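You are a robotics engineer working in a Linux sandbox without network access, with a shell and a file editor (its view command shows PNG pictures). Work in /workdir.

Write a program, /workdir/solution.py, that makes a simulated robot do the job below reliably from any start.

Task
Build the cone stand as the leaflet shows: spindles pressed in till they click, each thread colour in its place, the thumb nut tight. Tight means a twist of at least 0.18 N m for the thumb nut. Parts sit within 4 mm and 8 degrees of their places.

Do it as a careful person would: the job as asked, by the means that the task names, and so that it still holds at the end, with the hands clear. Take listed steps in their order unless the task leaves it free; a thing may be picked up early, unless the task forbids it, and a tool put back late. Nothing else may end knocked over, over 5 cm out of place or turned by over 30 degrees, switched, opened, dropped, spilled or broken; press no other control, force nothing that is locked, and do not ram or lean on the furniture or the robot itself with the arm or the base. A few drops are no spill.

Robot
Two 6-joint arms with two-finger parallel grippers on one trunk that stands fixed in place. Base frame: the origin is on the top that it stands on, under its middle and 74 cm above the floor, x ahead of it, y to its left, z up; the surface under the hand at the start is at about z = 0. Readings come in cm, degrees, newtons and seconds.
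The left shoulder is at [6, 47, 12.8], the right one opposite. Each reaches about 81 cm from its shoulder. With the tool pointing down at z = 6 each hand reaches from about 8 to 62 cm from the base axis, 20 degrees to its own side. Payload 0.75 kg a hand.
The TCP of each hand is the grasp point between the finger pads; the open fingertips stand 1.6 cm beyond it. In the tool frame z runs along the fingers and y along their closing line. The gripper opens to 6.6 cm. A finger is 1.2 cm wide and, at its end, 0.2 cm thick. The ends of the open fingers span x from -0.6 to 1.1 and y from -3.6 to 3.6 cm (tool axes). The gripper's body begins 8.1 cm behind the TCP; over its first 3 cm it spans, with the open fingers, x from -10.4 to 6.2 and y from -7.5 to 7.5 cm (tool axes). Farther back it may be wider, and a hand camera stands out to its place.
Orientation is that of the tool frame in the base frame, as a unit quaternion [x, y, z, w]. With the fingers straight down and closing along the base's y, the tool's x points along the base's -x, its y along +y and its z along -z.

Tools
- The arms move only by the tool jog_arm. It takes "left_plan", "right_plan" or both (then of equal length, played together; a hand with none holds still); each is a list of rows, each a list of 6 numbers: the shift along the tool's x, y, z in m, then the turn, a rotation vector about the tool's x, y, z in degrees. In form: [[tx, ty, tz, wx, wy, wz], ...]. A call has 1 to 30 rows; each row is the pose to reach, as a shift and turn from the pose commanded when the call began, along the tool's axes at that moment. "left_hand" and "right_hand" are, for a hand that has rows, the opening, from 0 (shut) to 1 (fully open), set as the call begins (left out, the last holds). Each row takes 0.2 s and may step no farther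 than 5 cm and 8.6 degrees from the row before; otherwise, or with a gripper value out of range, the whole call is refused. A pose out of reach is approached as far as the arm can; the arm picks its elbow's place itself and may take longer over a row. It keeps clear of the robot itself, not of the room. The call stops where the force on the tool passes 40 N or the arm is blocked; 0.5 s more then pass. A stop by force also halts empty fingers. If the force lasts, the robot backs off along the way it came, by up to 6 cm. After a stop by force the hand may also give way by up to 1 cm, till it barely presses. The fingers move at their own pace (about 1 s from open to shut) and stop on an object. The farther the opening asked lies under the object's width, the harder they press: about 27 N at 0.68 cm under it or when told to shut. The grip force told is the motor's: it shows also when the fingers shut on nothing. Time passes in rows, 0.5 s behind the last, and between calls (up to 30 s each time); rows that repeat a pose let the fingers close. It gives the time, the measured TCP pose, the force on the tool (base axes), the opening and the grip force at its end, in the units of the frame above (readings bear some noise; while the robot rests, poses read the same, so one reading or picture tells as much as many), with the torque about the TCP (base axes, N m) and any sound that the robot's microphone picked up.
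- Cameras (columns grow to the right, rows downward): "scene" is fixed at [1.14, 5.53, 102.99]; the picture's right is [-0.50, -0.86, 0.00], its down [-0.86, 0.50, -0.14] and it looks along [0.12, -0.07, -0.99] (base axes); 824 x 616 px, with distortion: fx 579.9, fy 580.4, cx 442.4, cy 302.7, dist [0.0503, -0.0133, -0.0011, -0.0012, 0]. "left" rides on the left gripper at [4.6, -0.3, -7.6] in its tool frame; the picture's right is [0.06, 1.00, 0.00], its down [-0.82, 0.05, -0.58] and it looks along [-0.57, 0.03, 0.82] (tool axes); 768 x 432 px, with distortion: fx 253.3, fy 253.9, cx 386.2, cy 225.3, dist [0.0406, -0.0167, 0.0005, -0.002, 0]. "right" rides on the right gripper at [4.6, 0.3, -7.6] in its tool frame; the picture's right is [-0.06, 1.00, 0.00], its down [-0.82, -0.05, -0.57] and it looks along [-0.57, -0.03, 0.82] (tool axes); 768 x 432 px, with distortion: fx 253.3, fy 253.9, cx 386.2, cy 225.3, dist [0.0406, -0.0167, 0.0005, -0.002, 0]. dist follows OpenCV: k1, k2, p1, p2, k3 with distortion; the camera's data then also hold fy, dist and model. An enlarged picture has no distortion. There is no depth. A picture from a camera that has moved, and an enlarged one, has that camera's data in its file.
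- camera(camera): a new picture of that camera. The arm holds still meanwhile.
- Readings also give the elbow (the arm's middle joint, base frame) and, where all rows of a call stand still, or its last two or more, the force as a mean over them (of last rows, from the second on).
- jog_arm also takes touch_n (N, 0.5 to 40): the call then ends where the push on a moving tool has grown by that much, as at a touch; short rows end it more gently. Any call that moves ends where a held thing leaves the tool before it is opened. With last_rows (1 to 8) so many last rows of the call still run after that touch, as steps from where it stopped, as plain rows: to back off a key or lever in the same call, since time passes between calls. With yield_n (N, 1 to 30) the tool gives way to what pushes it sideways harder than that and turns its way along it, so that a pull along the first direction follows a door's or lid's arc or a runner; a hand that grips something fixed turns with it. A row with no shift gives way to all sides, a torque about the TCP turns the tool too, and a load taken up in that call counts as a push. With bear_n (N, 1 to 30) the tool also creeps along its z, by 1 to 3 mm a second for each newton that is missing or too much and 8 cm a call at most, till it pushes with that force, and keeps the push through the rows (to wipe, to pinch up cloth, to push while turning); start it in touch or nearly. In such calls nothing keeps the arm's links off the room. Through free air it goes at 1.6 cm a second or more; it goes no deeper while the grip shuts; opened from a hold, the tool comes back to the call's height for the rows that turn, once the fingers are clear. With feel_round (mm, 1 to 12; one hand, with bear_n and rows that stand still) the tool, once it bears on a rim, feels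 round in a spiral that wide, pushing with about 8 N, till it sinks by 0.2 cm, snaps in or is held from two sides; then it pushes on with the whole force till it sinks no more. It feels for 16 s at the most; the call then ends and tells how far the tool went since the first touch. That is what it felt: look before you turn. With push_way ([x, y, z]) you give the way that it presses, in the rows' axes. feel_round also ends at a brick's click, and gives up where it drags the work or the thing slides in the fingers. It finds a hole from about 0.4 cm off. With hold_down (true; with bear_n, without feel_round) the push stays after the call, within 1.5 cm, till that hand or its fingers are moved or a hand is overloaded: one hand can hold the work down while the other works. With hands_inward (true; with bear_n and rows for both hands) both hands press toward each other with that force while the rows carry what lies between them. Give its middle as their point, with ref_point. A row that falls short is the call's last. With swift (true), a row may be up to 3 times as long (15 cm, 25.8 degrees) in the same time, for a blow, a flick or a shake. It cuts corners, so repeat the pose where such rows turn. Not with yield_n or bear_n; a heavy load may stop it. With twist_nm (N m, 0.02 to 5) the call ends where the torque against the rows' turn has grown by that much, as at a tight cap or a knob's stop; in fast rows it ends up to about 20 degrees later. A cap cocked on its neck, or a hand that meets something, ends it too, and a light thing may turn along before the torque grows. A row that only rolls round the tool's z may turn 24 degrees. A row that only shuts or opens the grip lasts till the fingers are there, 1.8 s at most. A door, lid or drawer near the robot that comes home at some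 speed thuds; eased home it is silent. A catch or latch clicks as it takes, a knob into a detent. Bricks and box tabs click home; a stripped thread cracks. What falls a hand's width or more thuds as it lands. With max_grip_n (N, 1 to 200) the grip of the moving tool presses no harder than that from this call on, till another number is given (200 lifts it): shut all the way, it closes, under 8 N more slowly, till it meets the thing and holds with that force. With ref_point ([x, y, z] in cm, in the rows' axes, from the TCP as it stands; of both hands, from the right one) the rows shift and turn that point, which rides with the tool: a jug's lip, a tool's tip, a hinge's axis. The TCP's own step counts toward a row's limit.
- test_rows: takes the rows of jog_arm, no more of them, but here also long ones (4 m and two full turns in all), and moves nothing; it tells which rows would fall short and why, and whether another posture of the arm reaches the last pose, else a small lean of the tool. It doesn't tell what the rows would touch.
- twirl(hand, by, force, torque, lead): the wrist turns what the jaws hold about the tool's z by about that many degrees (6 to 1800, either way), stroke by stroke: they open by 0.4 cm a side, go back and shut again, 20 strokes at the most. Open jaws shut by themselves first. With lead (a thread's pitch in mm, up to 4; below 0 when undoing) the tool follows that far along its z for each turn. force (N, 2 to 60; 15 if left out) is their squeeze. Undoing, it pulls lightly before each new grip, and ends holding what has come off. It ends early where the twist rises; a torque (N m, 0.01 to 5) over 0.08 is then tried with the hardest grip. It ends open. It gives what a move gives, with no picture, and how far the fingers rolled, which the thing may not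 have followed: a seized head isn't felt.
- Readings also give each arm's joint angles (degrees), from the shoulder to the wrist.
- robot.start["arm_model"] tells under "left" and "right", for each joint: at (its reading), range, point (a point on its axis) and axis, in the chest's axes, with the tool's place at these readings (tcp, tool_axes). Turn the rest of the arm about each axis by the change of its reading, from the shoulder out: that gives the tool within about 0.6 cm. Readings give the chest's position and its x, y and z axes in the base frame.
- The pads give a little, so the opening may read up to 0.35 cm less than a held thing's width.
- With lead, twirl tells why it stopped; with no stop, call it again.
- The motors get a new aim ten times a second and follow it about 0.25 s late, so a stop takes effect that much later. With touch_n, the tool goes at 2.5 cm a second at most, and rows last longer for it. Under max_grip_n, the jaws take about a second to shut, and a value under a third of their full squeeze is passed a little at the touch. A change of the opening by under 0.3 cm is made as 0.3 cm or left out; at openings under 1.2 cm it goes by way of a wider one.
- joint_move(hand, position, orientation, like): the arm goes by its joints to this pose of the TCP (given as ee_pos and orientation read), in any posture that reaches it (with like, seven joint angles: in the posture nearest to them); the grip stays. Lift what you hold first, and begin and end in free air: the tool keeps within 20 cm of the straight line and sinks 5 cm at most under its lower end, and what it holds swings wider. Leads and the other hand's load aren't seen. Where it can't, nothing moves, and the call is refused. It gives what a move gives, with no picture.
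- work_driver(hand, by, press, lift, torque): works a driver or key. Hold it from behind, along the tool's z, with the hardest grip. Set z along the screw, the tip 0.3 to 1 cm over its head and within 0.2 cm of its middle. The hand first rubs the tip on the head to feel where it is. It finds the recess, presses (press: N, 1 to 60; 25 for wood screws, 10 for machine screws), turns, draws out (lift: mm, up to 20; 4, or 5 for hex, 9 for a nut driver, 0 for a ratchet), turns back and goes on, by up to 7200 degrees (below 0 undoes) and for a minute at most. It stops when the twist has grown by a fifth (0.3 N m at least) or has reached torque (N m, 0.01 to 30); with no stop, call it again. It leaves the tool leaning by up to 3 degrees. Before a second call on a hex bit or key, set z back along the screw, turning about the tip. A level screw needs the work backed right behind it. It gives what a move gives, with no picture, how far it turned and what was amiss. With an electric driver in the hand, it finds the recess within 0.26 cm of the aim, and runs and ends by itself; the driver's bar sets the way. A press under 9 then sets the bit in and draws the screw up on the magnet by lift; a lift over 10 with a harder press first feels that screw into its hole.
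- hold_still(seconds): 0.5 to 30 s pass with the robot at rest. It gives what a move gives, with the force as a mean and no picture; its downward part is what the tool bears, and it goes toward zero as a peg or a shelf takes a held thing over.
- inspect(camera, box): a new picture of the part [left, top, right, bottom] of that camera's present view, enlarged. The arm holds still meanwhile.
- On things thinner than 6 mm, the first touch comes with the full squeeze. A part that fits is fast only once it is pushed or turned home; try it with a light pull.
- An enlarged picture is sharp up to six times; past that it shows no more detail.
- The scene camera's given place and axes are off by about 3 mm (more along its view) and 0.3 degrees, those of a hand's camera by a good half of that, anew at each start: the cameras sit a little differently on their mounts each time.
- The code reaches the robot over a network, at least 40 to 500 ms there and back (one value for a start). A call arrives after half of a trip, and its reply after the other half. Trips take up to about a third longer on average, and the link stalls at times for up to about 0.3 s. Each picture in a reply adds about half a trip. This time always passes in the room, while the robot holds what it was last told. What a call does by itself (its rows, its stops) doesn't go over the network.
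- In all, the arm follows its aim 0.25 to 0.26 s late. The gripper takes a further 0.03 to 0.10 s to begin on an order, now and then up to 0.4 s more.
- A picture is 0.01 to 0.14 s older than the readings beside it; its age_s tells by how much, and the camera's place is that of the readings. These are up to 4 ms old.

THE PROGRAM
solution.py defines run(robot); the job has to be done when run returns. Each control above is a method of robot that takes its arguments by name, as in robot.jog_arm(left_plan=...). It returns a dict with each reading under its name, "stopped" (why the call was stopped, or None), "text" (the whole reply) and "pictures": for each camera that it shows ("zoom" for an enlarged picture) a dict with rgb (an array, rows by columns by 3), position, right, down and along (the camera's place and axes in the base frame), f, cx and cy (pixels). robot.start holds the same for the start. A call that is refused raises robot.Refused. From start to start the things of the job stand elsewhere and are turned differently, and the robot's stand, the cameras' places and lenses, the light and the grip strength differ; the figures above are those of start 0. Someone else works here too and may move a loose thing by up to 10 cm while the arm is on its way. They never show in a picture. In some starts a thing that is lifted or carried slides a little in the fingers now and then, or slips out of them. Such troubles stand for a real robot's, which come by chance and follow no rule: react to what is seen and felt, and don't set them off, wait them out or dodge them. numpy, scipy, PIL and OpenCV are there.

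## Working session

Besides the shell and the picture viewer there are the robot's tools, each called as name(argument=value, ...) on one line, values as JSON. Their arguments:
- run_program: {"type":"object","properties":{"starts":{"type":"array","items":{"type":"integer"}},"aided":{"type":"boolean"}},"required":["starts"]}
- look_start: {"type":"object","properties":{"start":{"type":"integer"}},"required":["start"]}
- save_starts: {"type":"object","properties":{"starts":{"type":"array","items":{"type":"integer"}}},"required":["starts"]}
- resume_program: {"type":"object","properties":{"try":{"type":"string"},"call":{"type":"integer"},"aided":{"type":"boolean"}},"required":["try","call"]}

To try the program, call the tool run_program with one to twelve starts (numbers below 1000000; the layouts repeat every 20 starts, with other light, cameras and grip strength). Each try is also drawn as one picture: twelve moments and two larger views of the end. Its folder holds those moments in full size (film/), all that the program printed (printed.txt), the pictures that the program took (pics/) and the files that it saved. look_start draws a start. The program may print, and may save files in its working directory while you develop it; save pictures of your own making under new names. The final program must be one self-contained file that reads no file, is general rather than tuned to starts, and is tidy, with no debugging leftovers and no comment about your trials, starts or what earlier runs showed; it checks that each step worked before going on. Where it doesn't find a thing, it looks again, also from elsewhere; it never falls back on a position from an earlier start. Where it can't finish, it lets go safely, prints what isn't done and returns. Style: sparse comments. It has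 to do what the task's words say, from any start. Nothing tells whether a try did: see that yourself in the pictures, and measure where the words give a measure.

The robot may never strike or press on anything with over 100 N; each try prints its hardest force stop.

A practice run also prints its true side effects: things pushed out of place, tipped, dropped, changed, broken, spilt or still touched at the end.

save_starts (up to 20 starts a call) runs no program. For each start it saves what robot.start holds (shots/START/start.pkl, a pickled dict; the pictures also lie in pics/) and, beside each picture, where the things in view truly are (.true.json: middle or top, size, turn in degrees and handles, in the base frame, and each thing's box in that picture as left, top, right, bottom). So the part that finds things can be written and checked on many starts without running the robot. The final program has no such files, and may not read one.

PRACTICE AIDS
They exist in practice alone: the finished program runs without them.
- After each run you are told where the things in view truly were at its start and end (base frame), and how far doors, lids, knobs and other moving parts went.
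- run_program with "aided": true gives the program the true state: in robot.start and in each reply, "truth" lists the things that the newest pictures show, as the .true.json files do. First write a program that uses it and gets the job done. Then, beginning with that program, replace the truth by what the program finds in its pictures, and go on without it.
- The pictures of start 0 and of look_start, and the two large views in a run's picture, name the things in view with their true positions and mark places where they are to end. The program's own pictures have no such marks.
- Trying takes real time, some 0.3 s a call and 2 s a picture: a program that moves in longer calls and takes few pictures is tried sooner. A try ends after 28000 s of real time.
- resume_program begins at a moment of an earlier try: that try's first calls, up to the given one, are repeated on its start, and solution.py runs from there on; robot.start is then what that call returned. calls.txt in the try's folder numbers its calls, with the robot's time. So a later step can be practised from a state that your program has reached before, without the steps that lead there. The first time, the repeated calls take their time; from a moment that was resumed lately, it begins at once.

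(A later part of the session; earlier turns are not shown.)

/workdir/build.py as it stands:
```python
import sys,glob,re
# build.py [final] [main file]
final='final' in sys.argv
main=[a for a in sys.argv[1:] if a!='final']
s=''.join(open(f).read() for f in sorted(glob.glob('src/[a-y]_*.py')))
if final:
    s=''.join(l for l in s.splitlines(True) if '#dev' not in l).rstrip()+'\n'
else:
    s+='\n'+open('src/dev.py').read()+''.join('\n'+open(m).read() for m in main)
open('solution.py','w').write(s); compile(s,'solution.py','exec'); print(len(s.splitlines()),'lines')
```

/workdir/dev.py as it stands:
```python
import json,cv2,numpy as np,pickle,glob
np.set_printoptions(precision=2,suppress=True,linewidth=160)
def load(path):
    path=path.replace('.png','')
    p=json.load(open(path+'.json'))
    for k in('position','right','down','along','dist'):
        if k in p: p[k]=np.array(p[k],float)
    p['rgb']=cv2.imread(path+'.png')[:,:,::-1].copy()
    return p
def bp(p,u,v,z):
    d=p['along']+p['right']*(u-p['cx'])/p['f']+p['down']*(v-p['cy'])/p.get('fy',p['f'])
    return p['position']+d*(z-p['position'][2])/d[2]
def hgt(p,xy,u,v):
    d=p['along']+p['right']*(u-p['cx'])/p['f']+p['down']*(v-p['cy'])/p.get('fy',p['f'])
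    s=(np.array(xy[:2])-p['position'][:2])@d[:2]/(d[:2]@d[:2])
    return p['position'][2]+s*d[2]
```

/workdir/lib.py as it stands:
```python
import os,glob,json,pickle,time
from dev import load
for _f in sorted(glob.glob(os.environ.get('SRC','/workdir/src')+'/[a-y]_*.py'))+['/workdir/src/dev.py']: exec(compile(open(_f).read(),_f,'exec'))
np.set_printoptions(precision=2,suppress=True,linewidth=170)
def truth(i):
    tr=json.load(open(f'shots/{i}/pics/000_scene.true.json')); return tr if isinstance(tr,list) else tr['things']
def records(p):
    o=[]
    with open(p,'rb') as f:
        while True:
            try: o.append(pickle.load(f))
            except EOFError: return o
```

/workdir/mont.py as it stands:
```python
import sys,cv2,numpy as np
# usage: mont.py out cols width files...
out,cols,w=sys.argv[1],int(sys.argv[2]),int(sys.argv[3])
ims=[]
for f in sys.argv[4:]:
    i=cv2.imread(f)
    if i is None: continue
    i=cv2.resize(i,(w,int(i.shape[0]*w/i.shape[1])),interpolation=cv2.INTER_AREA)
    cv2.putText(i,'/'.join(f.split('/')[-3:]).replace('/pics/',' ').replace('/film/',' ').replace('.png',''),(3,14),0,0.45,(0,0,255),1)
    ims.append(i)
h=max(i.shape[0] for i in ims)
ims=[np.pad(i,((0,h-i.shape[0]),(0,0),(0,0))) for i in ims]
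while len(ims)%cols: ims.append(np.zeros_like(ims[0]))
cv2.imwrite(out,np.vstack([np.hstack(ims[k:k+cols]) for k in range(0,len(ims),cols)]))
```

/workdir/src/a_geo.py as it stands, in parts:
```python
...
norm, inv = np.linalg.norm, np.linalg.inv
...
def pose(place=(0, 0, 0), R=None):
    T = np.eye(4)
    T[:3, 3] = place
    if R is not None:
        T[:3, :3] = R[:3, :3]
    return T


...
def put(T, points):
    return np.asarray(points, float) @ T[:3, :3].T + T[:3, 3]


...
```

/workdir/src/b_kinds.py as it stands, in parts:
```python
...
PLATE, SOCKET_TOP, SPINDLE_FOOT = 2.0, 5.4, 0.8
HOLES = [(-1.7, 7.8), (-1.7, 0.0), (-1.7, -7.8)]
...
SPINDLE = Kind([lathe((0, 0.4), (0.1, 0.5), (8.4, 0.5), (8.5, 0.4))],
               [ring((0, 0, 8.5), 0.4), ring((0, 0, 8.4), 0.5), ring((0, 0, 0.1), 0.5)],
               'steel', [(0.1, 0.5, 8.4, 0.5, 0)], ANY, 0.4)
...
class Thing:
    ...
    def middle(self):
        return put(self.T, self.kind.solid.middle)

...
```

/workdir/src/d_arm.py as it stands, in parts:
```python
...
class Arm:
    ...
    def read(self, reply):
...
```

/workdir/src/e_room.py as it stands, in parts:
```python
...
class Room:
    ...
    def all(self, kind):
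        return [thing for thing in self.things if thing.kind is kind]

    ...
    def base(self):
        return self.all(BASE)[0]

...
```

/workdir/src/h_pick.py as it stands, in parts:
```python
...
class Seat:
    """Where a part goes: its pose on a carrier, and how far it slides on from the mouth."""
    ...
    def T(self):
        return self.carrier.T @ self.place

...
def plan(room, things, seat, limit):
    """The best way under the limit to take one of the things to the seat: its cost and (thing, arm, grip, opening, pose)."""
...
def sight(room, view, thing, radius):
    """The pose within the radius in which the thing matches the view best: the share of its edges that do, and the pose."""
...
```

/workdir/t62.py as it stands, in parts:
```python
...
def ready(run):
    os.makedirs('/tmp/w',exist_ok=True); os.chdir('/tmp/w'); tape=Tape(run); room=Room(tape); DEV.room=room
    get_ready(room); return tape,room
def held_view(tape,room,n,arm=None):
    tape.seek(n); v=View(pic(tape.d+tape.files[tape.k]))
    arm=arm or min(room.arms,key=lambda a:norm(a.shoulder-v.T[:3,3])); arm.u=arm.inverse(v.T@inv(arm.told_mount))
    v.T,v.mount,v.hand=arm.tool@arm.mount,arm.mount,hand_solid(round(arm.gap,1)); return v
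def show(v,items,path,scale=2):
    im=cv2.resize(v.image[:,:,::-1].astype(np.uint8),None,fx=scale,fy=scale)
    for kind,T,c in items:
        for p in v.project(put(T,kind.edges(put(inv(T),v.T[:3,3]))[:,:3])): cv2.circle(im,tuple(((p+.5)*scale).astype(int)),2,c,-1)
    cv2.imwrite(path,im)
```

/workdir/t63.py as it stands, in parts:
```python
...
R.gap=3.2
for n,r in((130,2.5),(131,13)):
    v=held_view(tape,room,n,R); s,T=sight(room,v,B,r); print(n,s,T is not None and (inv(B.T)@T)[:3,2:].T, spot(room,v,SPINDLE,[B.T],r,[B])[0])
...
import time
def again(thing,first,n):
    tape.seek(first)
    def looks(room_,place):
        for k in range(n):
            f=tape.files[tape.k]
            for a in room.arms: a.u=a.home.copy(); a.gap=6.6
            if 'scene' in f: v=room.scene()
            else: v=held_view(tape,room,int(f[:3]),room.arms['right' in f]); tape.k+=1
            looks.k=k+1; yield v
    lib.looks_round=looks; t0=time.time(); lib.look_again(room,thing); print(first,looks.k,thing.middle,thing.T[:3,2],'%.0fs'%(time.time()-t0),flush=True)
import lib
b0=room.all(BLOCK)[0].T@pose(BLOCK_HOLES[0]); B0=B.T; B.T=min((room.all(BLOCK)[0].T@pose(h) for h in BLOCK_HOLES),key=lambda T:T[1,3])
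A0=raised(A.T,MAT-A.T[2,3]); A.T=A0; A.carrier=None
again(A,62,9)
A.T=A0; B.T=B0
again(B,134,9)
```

```bash
cd /workdir; cat > t64.py <<'E'
src=open('t63.py').read()
src=src.replace("for n,r in((130,2.5),(131,13)):","for n,r in():").replace("again(B,134,9)","").replace("again(A,62,9)","open('notes.txt','w').close(); again(A,62,int(sys.argv[1]))")
import sys; exec(src)
E
timeout 500 python3 t64.py 9 | tail -1; grep -E '^(again|rating)' /tmp/w/notes.txt | sed -E 's/ +/ /g' | awk '/^rating/{print;next} / 44 /{print}' | cut -c1-330
```

```text
62 9 [15.28 23.94  3.5 ] [-0.01 -1.   -0.  ] 97s
again spindle 44 16 [0.57 0.51 0.51 0.49 0.43 0.17] 0.57 [ 21.78 -42.55 0.5 ] [0.63 0.78 0. ] 0.19
rating 0.66 [15.28 23.94 3.5 ]
rating 0.65 [15.28 23.94 3.5 ]
again spindle 44 16 [0.48 0.45 0.34 0.22 0.2 0.15] 0.48 [32.13 35.81 0.5 ] [ 0.15 0.99 -0. ] 0.24
rating 0.65 [15.28 23.94 3.5 ]
again spindle 44 16 [0.64 0.59 0.55 0.55 0.47 0.39] 0.67 [ 3.98 -37.42 0.49] [ 0.99 0.15 -0. ] 0.28
rating 0.63 [15.28 23.94 3.5 ]
again spindle 44 16 [0.3 0.24 0.2 0.2 0.18 0.15] 0.3 [11.58 -1.17 1.1 ] [ 1. -0.02 -0. ] 0.21
rating 0.63 [15.28 23.94 3.5 ]
again spindle 44 16 [0.68 0.62 0.61 0.55 0.53 0.53] 0.68 [ 9.19 38.08 0.5 ] [ 1. 0.09 -0. ] 0.6
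rating 0.63 [15.28 23.94 3.5 ]
again spindle 44 16 [0.34 0.27 0.17 0.17 0.16 0.13] 0.34 [ 21.54 -18.33 4.85] [-0. -0. 1.] 0.17
rating 0.63 [15.28 23.94 3.5 ]
again spindle 44 16 [0.43 0.38 0.35 0.34 0.21 0.05] 0.43 [-11.1 43.35 0.5 ] [ 0.72 -0.7 0. ] 0.6
rating 0.63 [15.28 23.94 3.5 ]
again spindle 44 16 [0.45 0.43 0.34 0.33 0.21 0.04] 0.45 [42.19 -2.32 4.25] [ 0. -0. 1.] 0.07
rating 0.63 [15.28 23.94 3.5 ]
```

```bash
cd /workdir; python3 build.py final; cat > t65.py <<'E'
import os,sys
for d in sys.argv[1:]:
    calls=[l.split() for l in open(d+'/calls.txt')]
    pc=[(int(c[0]),float(c[1])) for c in calls if c[3] in('camera','inspect')]
    files=sorted((f for f in os.listdir(d+'/pics') if f.endswith('png') and not f.startswith('000')),key=lambda f:int(f.split('_')[0]))
    print(d[-3:],''.join((' %d:'%c[0] if 'scene' in f else f.split('_')[1][0]) for c,f in zip(pc,files)),len(calls))
E
python3 t65.py runs/026_start2{61,64,67,68,70,72,75,77,78,79}; cat > t66.py <<'E'
from t62 import *
for run in sys.argv[1:]:
    open('/tmp/w/notes.txt','w').close()
    try: tape,room=ready(run); print(run,len(room.things),room.base.middle,room.scene_shift)
    except Exception as e: print(run,repr(e))
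    print(''.join(l for l in open('/tmp/w/notes.txt') if l.startswith(('cal','offsets'))))
E
sed -i '1a import sys' t66.py; timeout 400 python3 t66.py 026_start263 026_start278 026_start262
```

```text
2142 lines
261  3:lllllrrrrrlllrr 39:zzrzrzr 71:zzlzlzl 110:zzlzlzl 136:zzlzlzl 172:zzlzlzl 204:zlrzrzr 242:zzrzrzr 274:zzrzrzr 307:zzrzrzr 341:zzrzrzr 375:zzrzrzr 407:zzrzrzr 440:zrzrzrzr 477:rzzrzrrzr 520:zzzlzlzlzrrrrrrzrzrrzr 712
264  3:lllllrrrrr 26:zzlzlzl 55:zzlzlzl 85:zzlzlzl 115:zzlzlzl 151:zzlrlrl 184:zzlzlzl 218:zzrzrzr 249:zzrzrzr 280:zzrzrzrz 335:zzrzrzr 368:zzlzlzl 406:zzrzrzr 442:zrzrzrzr 481:lzzlzlllzl 544:z 555:zl 560:lll 567:zzzlzlzlzllllllzl 724
267  3:llllrrrlllrrr 34:zzlzlzl 61:zzlzlzl 95:zzlzlzl 127:zzlzlzl 160:zzlzlzl 191:zzlzlzl 237:zzrzrzr 270:zzzrzrzr 308:zzrzrzr 339:zzrzrzr 372:zzrzrzr 406:zzrzrzr 439:zrzrzrzr 475:z 487: 488:rzrz 515:rzzrzrrzr 556:zzzlzlzlzrrrrrrzr 717
268  3:llllrrr 20:zzlzlzl 50:zzlzlzl 78:zzlzlzl 106:z 118:zzlzzlzlzl 189:zzlzlzl 218:zzlzlzl 253:zzrzrzr 285:zzrzrzr 319:zzrzrzrr 370:zzrzrzr 403:zzrzrzr 434:zzrzrzr 467:zrzrzrzr 505:rzzrzrrzr 550:zzzlzlzlzrrrrrrrzr 714
270  3:lllllrrrrr 26:zzlzlzl 57:zzlzlzl 86:zzlzlzlzzl 127:ll 132:zzlzzlzlzlzzlzlzl 187:zzlzlzl 231:zzlzlzl 267:zzlzlzl 298:zzrzrzr 331:zzrzrzr 366:zzrzrzrz 419:zzrzrzr 448:zzrzrzr 478:zzrzrzr 510:zzzrzzrzrzr 578:lzzlzlllllllllllzzlzllzl 752:zzzlzlzlzlllllllzl 930
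272  3:lllllrrrrrll 31:zzlzlzl 67:zr 73:rrrrllll 92:zzl 99:llllrrrr 118:zzzzzlzzlzzlzlzl 193:zzlzlzl 222:zl 229:llllrrrr 248:zl 254:rrrrllll 273:z 276:z 294:zzrzrzzr 329:ll 334:zzlzlzlzlzl 378:zzlzlzl 410:zrlzlzl 447:zlzzlzlzl 486:zzrzrzr 517:zzrzrzr 550:zlrzrzrz 602:zzrzrzr 638:zzrzrzr 670:zzrzrzr 702:zrzrzrzr 736:rzzrzrrrrzr 800:zzzlzlzlzrrzrzrzrzrzrzrzrzrzrzrzrzrzrzrzrzrzrzrzrzrzrzrzrzrzrzrzrzrzrrzrrzr 1123
275  3:llllrrr 20:zzlzlzl 51:zzlzlzl 93:zzlzlzl 121:zzlzlzl 162:zzlzlzl 193:zzlzlzl 228:zzrzrzr 261:zzrzrzr 293:zlrlrlr 324:zzrzrzr 358:zzrzrzr 400:zzrzrzr 432:zrzrzzrzrzr 505:lzzlzllzl 550:zzzlzlzlzllllllzl 700
277  3:lllllrrrrr 26:zzlzlzl 56:zzlzlzl 102:zzlzlzl 131:zzlzlzl 164:zzlzlzl 200:zzlzlzl 233:zzrzrzr 266:zzrzrzr 297:zzzzrzrzrzzz 387:zzrzrzr 417:zzrzrzr 450:zzrzrzr 496:zlzlzlzl 534:zzzlzllzl 574:zzzlzlzlzllllllzl 719
278  3:llllrrrlllrrr 34:zzlzlzl 68:zzlzlzl 99:zzlzlzl 128:zzlzlzl 163:zzlzlzl 197:zzlzzlzlzl 265:zzrzrzr 306:zzrzrzr 338:zzzzrzrzr 373:zzrzrzr 406:zzzrzrzr 443:zzrzrzr 475:zrzrzzrzrzr 544:z 567:rzzrzrrrzr 621:zzzlzlzlzrrrrrrzr 794
279  3:lllllrrrrrlllrrr 40:zzlzlzl 75:zzlzlzl 102:zzlzzlzlzl 162:zzlzlzl 200:zzlzlrl 232:zzlzlzl 266:zzrzrzr 297:zzrzrzr 329:zzrzrzrz 378:zzrzrzr 410:zzrzrzr 440:zzrzrzr 472:zrzrzrzr 506:rzzrzrrzr 549:zzzlzlzlzrrrzrrrrrrrrrzrzrrzr 838
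026_start263 AssertionError(('left', '019_scene.png'))
cal left 0 15 0.86 206 [-2.72  1.88  0.18] [-1.5  -0.57  2.88]
cal left 55 10 0.84 176 [-0.34 -0.01 -0.37] [-0.29 -0.36 -0.2 ]
cal left 0 42 0.91 195 [0.38 0.07 0.14] [0.13 0.7  0.09]
cal left -50 25 0.94 237 [0.11 0.05 0.22] [ 0.14  0.33 -0.02]

026_start278 18 [25.88 -2.14  3.3 ] [-1.03  1.14 -0.31]
cal left 0 15 0.9 209 [ 1.16 -0.61  0.36] [ 0.2   1.38 -2.38]
cal left 0 42 0.88 198 [-0.25  0.15 -0.1 ] [ 0.33 -0.54  0.47]
cal left -50 25 0.8 185 [ 0.26  0.05 -0.03] [-0.21  0.16 -0.18]
cal left -25 15 0.86 202 [ 0.1  -0.05  0.01] [-0.02  0.06 -0.04]
offsets left [ 0.91  0.01 -0.07 -2.08  0.71  3.55] [ 0.83 -0.8   0.2 ]
cal right 0 15 0.97 221 [ 0.38 -0.63  0.38] [-1.08  2.3  -1.06]
cal right -50 25 0.92 224 [ 0.14  0.04 -0.24] [-0.68  0.19  0.09]
cal right -25 15 0.88 205 [ 0.06 -0.    0.03] [0.02 0.18 0.1 ]
offsets right [-0.42  0.83 -1.48  1.2   2.61  0.55] [ 1.23 -1.48  0.14]

026_start262 18 [24.86 -2.25  3.3 ] [ 0.43  0.53 -0.1 ]
cal left 0 15 0.92 219 [-0.56 -0.38  0.62] [ 2.66 -3.7  -1.5 ]
cal left 0 42 0.81 189 [-0.26  0.47 -0.17] [ 0.11 -0.37  0.35]
cal left -50 25 0.88 218 [ 0.75  0.18 -0.01] [0.45 0.14 0.06]
cal left -25 15 0.83 195 [ 0.09 -0.11  0.3 ] [ 0.26 -0.12  0.02]
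offsets left [-1.17  0.71 -0.21  4.49  0.5  -0.08] [-0.79 -0.2   0.81]
cal right 0 15 0.92 232 [ 0.55 -0.48 -0.32] [ 0.23  2.75 -1.86]
cal right -50 25 0.85 206 [ 0.13 -0.16 -0.26] [-0.34  0.02 -0.24]
cal right -25 15 0.84 196 [-0.01  0.   -0.05] [ 0.05  0.16 -0.03]
offsets right [-0.65  0.39 -0.82  2.2   1.19  1.03] [-0.08 -0.86  0.13]
```

```bash
cd /workdir; python3 - <<'E'
import os,subprocess
d='runs/026_start272'
calls=[l.split() for l in open(d+'/calls.txt')]
pc=[int(c[0]) for c in calls if c[3] in('camera','inspect')]
files=sorted((f for f in os.listdir(d+'/pics') if f.endswith('png') and not f.startswith('000')),key=lambda f:int(f.split('_')[0]))
sel=[(c,f) for c,f in zip(pc,files) if 55<c<378 and ('zoom' in f or 'scene' in f)]
print(sel)
sel=[(c,f) for c,f in sel if c<334]
subprocess.run(['python3','mont.py','/tmp/c.png','6','320']+[d+'/pics/'+f for c,f in sel])
E
```

```text
[(61, '076_zoom.png'), (67, '084_scene.png'), (69, '086_zoom.png'), (73, '091_scene.png'), (92, '115_scene.png'), (94, '117_zoom.png'), (96, '119_zoom.png'), (99, '123_scene.png'), (118, '147_scene.png'), (120, '149_zoom.png'), (122, '151_zoom.png'), (124, '153_zoom.png'), (126, '155_zoom.png'), (133, '163_zoom.png'), (160, '192_zoom.png'), (163, '195_zoom.png'), (168, '201_zoom.png'), (170, '203_zoom.png'), (182, '216_zoom.png'), (191, '225_zoom.png'), (193, '227_scene.png'), (195, '229_zoom.png'), (202, '236_zoom.png'), (212, '247_zoom.png'), (220, '255_zoom.png'), (222, '257_scene.png'), (224, '259_zoom.png'), (229, '264_scene.png'), (248, '285_scene.png'), (250, '287_zoom.png'), (254, '291_scene.png'), (273, '312_scene.png'), (275, '314_zoom.png'), (276, '315_scene.png'), (278, '317_zoom.png'), (294, '333_scene.png'), (297, '336_zoom.png'), (309, '348_zoom.png'), (319, '359_zoom.png'),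 (321, '361_zoom.png'), (323, '363_zoom.png'), (329, '369_scene.png'), (334, '374_scene.png'), (336, '376_zoom.png'), (344, '384_zoom.png'), (353, '393_zoom.png'), (360, '400_zoom.png'), (367, '408_zoom.png'), (376, '417_zoom.png')]
```

View /tmp/c.png

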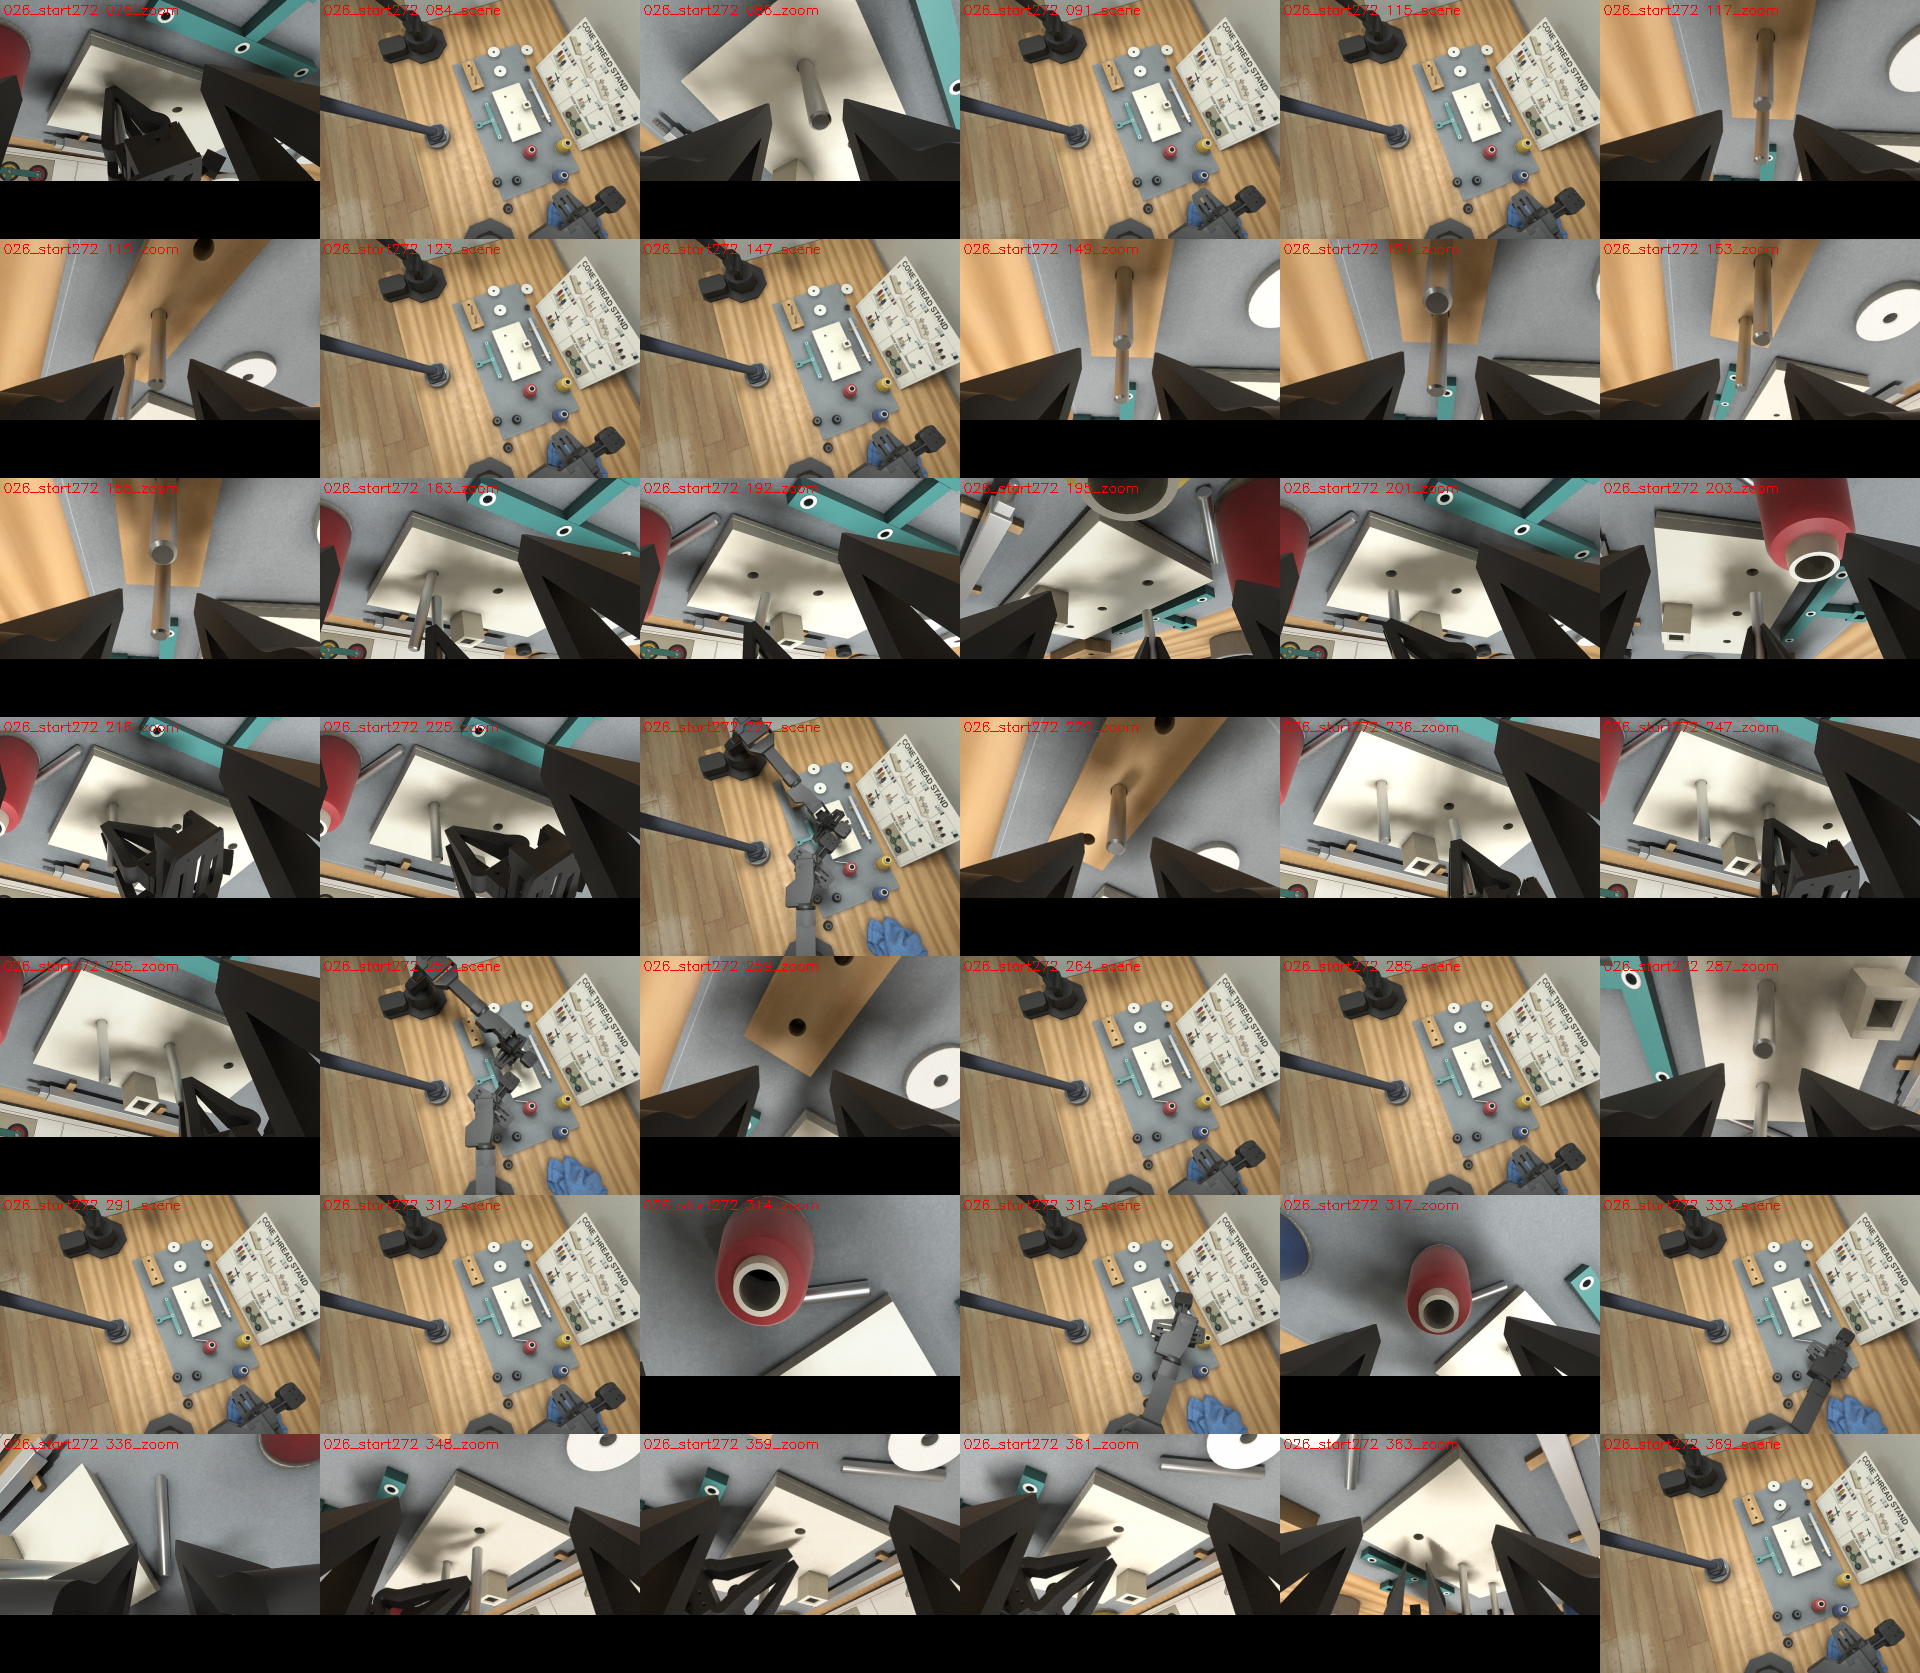

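save_starts(starts=[272])

```text
shots/272: start.pkl, pics/000_scene.true.json, pics/000_right.true.json, pics/000_left.true.json
```

```bash
cd /workdir; cat > t67.py <<'E'
from t62 import *
import lib
tape,room=ready('026_start272')
L,R=room.arms; B,C,A=sorted(room.all(SPINDLE),key=lambda t:-t.middle[1])
hole=min(HOLES,key=lambda h:put(room.base.T,(*h,0))[1]); B0=B.T=room.base.T@pose((*hole,SPINDLE_FOOT+0.5)); B.carrier=None
R.gap=3.2
for n,r in((86,2.5),(87,13)):
    v=held_view(tape,room,n,R); t0=time.time(); s,T=sight(room,v,B,r); print(n,s,T is not None and (inv(B.T)@T)[:3,2:].T.ravel(),time.time()-t0)
    if n==86:
        show(v,[(SPINDLE,B.T,(0,0,255)),(SPINDLE,T,(0,255,0))],'/tmp/s86.png'); found=T
src=open('/workdir/t63.py').read(); exec(src[src.index('def again'):src.index('import lib')])
again(B,91,9)
B.T=found; seat=Seat(room.base,pose((*hole,SPINDLE_FOOT)),PLATE-SPINDLE_FOOT)
c,w=plan(room,[B],seat,20); print(c,w and (w[1].name,w[3],w[4][:3,2:].T))
E
timeout 500 python3 t67.py; grep -h -E "not clicked|left the tool" runs/02[2-5]_start*/notes.txt | cut -c1-150 | head -20; grep -h -A1 '^  press' runs/025_start22*/notes.txt | head -30 | cut -c1-160
```

```text
86 1.0 [-0.07  0.08  0.99 -0.16 -0.06 -0.09] 1.3991422653198242
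87 0.7848101265822784 [-0.07  0.09  0.99 -0.15 -0.15 -0.11] 1.4282920360565186
91 1 [32.61 -8.42  5.99] [-0.11  0.02  0.99] 1s
0.0035061640883594877 ('right', 3.2, array([[ 0.07, -0.07, -0.99],
       [32.9 , -7.45,  6.67]]))
  !! right call 525 stopped in row 24 (right hand): the held thing left the tool; the commanded pose is now the measured one
  !! right call 546 stopped in row 12 (right hand): the held thing left the tool; the commanded pose is now the measured one
  !! right call 398 stopped in row 24 (right hand): the held thing left the tool; the commanded pose is now the measured one
  !! right call 412 stopped in row 17 (right hand): the held thing left the tool; the commanded pose is now the measured one
  !! right call 267 heard: thud / stopped in row 12 (right hand): the held thing left the tool; the commanded pose is now the measured one
  !! right call 537 stopped in row 25 (right hand): the held thing left the tool; the commanded pose is now the measured one
  !! right call 553 stopped in row 16 (right hand): the held thing left the tool; the commanded pose is now the measured one
  !! right call 489 stopped in row 20 (right hand): the held thing left the tool; the commanded pose is now the measured one
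  !! right call 513 stopped in row 17 (right hand): the held thing left the tool; the commanded pose is now the measured one
  !! right call 259 stopped in row 6 (right hand): the held thing left the tool; the commanded pose is now the measured one
  !! right call 452 stopped in row 25 (right hand): the held thing left the tool; the commanded pose is now the measured one
  !! right call 302 stopped in row 8 (right hand): the held thing left the tool; the commanded pose is now the measured one
  !! right call 393 stopped in row 6 (right hand): the held thing left the tool; the commanded pose is now the measured one
  !! right call 304 stopped in row 6 (right hand): the held thing left the tool; the commanded pose is now the measured one
  !! right call 453 stopped in row 2 (right hand): the held thing left the tool; the commanded pose is now the measured one
  !! right call 288 stopped in row 6 (right hand): the held thing left the tool; the commanded pose is now the measured one
  !! right call 419 heard: thud / stopped in row 8 (right hand): the held thing left the tool; the commanded pose is now the measured one
  !! left call 74 stopped in row 8 (left hand): the held thing left the tool; the commanded pose is now the measured one
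  !! right call 461 heard: thud / stops so far: 1, the hardest at 40 N / stopped in row 17 (right hand): the held thing left the tool; the commanded p
  !! right call 428 stopped in row 6 (right hand): the held thing left the tool; the commanded pose is now the measured one
  press 6. -0.73 [-0.08 -0.17] Fz 9.4
  press 10.67 -0.85 [-0.11 -0.26] Fz 14.1
  !! left call 43 heard: snap
  press 15.33 -1.3 [-0.14 -0.14] Fz 15.6
CLICK True
--
  press 6. -0.41 [-0.12 -0.04] Fz 1.2
  press 10.67 -0.67 [-0.14  0.01] Fz 7.3
  press 15.33 -0.87 [-0.19  0.12] Fz 12.2
  !! left call 79 heard: snap
  press 20. -1.29 [-0.2   0.24] Fz 14.2
CLICK True
--
  press 6. -0.68 [-0.13 -0.17] Fz 3.9
  press 10.67 -0.82 [-0.14 -0.13] Fz 11.8
  !! left call 107 heard: snap
  press 15.33 -1.26 [-0.16  0.02] Fz 14.6
CLICK True
--
  press 6. -0.53 [-0.06 -0.01] Fz 2.9
  press 10.67 -0.71 [-0.14  0.1 ] Fz 10.9
  !! left call 50 heard: snap
  press 15.33 -1.16 [-0.15  0.13] Fz 12.2
CLICK True
--
  press 6. -0.47 [-0.12  0.06] Fz 1.9
  press 10.67 -0.62 [-0.12  0.05] Fz 4.2
  press 15.33 -0.83 [-0.14  0.05] Fz 11.7
  !! left call 87 heard: snap
  press 20. -1.24 [-0.23  0.17] Fz 11.4
```

```bash
cd /workdir; python3 build.py m_full.py; tail -12 solution.py | cut -c1-140; python3 -c "import solution"
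```

```text
2282 lines
def dev_guard(f):
    def run(robot):
        try: f(Counted(robot))
        except Exception as e:
            import traceback; DEV.note('CRASH', traceback.format_exc()); print('CRASH', repr(e)[:150])
    return run

DEV.most = 9
_look = look_again
def look_again(room, thing):
    dev_save(room, 'lost%d' % DEV.calls); _look(room, thing); DEV.note('REFOUND', thing.name, thing.middle, thing.T[:3, 2]); dev_truth('refo
run = dev_guard(run)
```

run_program(starts=[263,272,262], aided=true)

```text
start 263: the program ran to its end; ended at 2092 s after 961 calls; force stops 0; side effects: none; picture: runs/030_start263/film.png
truly, at the start (base frame, cm): cone stand base middle [36.2, -2.2, 3.3], turned -90.0 degrees; foam pad middle [35.9, 26.8, 1.1], turned 155.0 degrees; cone holder middle [28.5, -27.3, 2.9], turned 114.0 degrees; thread cone middle [32.0, -19.3, 5.4], turned -90.0 degrees; foam pad middle [34.9, 17.4, 1.1], turned -77.0 degrees; cone holder middle [11.8, -33.6, 2.3], turned 32.0 degrees; thread cone middle [38.9, -20.8, 5.4], turned 179.0 degrees; foam pad middle [44.5, 31.9, 0.8], turned 93.0 degrees; cone holder middle [31.7, -33.8, 2.9], turned -136.0 degrees; thread cone middle [41.2, -31.6, 5.4], turned 17.0 degrees; square mast middle [47.7, -1.7, 2.0], turned 39.0 degrees; thread guide bar middle [22.2, -2.2, 1.2], turned 90.0 degrees; steel spindle middle [24.7, 25.3, 5.4], turned 90.0 degrees; steel spindle middle [24.7, 20.5, 5.4], turned 90.0 degrees; steel spindle middle [24.7, 15.7, 5.4], turned 90.0 degrees; thumb nut middle [43.2, 16.3, 1.4], turned 90.0 degrees
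truly, at the end (base frame, cm): cone stand base middle [36.2, -2.3, 3.3], turned -91.0 degrees; foam pad middle [34.5, 5.5, 3.1], turned 137.0 degrees; thread cone middle [34.6, 5.4, 8.4], turned -61.0 degrees; foam pad middle [34.5, -2.4, 3.1], turned -79.0 degrees; thread cone middle [34.5, -2.4, 8.4], turned -151.0 degrees; foam pad middle [34.3, -10.0, 3.1], turned 3.0 degrees; thread cone middle [34.4, -10.0, 8.4], turned 47.0 degrees; square mast middle [40.7, -2.5, 14.2], turned 179.0 degrees; thread guide bar middle [37.5, -2.5, 23.7], turned -92.0 degrees; thumb nut middle [40.5, -2.6, 25.1], turned 132.0 degrees; blue toddler t-shirt middle [38.9, -50.6, 3.2], its own corners (two of the hem, then the upper outer ends) [[46.8, -50.1, 0.1], [39.6, -51.0, 0.1], [34.0, -40.8, 0.1], [44.4, -58.3, 0.1]], the middle of its top edge [30.5, -48.3, 0.5], 20% lying open; spindle block middle [24.7, 20.5, 1.9], turned -90.0 degrees
The cone stand is built.

start 272: the program ran to its end; ended at 1594 s after 933 calls; force stops 0; side effects: none; picture: runs/030_start272/film.png
truly, at the start (base frame, cm): cone stand base middle [34.5, -0.5, 3.3], turned -89.0 degrees; foam pad middle [35.7, 30.7, 1.1], turned -164.0 degrees; cone holder middle [16.9, -25.5, 2.9], turned -99.0 degrees; thread cone middle [33.0, -19.1, 5.4], turned -89.0 degrees; foam pad middle [35.0, 20.3, 1.1], turned 150.0 degrees; cone holder middle [24.4, -27.4, 2.9], turned -4.0 degrees; thread cone middle [46.6, -21.3, 5.4], turned -7.0 degrees; foam pad middle [50.8, 26.6, 0.8], turned -63.0 degrees; cone holder middle [17.5, -35.9, 2.3], turned 111.0 degrees; thread cone middle [40.4, -31.6, 5.4], turned 65.0 degrees; square mast middle [46.0, 0.2, 2.0], turned 32.0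 degrees; thread guide bar middle [20.5, -0.9, 1.2], turned 91.0 degrees; steel spindle middle [22.4, 26.7, 5.4], turned 91.0 degrees; steel spindle middle [22.5, 21.9, 5.4], turned 91.0 degrees; steel spindle middle [22.6, 17.1, 5.4], turned 91.0 degrees; thumb nut middle [47.2, 17.4, 1.4], turned -150.0 degrees
truly, at the end (base frame, cm): cone stand base middle [34.5, -0.6, 3.3], turned -89.0 degrees; foam pad middle [32.7, -0.7, 3.1], turned -178.0 degrees; thread cone middle [32.5, 7.3, 8.4], turned -56.0 degrees; foam pad middle [32.5, 7.2, 3.1], turned 151.0 degrees; thread cone middle [32.5, -0.8, 8.4], turned 24.0 degrees; foam pad middle [32.9, -8.4, 3.1], turned -107.0 degrees; thread cone middle [32.9, -8.5, 8.4], turned 95.0 degrees; square mast middle [38.9, -0.5, 14.2], turned -89.0 degrees; thread guide bar middle [35.8, -0.5, 23.7], turned -91.0 degrees; thumb nut middle [38.7, -0.5, 25.1], turned 133.0 degrees; blue toddler t-shirt middle [38.9, -50.6, 3.2], its own corners (two of the hem, then the upper outer ends) [[46.8, -50.2, 0.1], [39.6, -51.0, 0.1], [34.0, -40.8, 0.1], [44.4, -58.3, 0.1]], the middle of its top edge [30.5, -48.3, 0.5], 20% lying open; spindle block middle [22.5, 22.1, 1.9], turned -89.0 degrees
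The cone stand is built.

start 262: the program ran to its end; ended at 1115 s after 318 calls; force stops 8, the hardest at 56 N; side effects: none; picture: runs/030_start262/film.png
truly, at the start (base frame, cm): cone stand base middle [24.8, -2.2, 3.3], turned -89.0 degrees; foam pad middle [40.1, 26.5, 0.9], turned 56.0 degrees; cone holder middle [10.5, -32.3, 2.9], turned 33.0 degrees; thread cone middle [23.1, -20.8, 5.4], turned -89.0 degrees; foam pad middle [22.6, 16.2, 1.1], turned -89.0 degrees; cone holder middle [5.2, -24.6, 2.6], turned -87.0 degrees; thread cone middle [33.1, -23.6, 5.4], turned -89.0 degrees; foam pad middle [30.2, 28.5, 1.1], turned 83.0 degrees; cone holder middle [10.5, -16.2, 2.9], turned -50.0 degrees; thread cone middle [27.8, -33.7, 5.4], turned -79.0 degrees; square mast middle [36.3, -1.6, 2.0], turned 38.0 degrees; thread guide bar middle [10.8, -2.4, 1.2], turned 91.0 degrees; steel spindle middle [13.0, 25.1, 5.4], turned 91.0 degrees; steel spindle middle [13.0, 20.3, 5.4], turned 91.0 degrees; steel spindle middle [13.1, 15.5, 5.4], turned 91.0 degrees; thumb nut middle [36.3, 14.2, 1.4], turned 86.0 degrees
truly, at the end (base frame, cm): cone stand base middle [24.8, -2.2, 3.3], turned -89.0 degrees; foam pad middle [40.1, 26.5, 0.9], turned 56.0 degrees; cone holder middle [10.5, -32.3, 2.9], turned 33.0 degrees; thread cone middle [23.1, -20.8, 5.4], turned -89.0 degrees; foam pad middle [22.6, 16.2, 1.1], turned -89.0 degrees; cone holder middle [5.2, -24.6, 2.6], turned -87.0 degrees; thread cone middle [33.1, -23.6, 5.4], turned -89.0 degrees; foam pad middle [30.2, 28.5, 1.1], turned 83.0 degrees; cone holder middle [10.5, -16.2, 2.9], turned -50.0 degrees; thread cone middle [27.8, -33.7, 5.4], turned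 -79.0 degrees; square mast middle [36.3, -1.6, 2.0], turned 15.0 degrees; thread guide bar middle [10.8, -2.4, 1.2], turned 91.0 degrees; steel spindle middle [23.1, -10.1, 5.7], turned 90.0 degrees; steel spindle middle [22.8, -2.1, 5.7], turned 106.0 degrees; steel spindle middle [12.1, 15.8, 5.4], turned 96.0 degrees; thumb nut middle [36.3, 14.2, 1.4], turned 86.0 degrees
Stopped: . Not done: spindles, foam pads, cone holders, cones, mast, guide bar, thumb nut.
```

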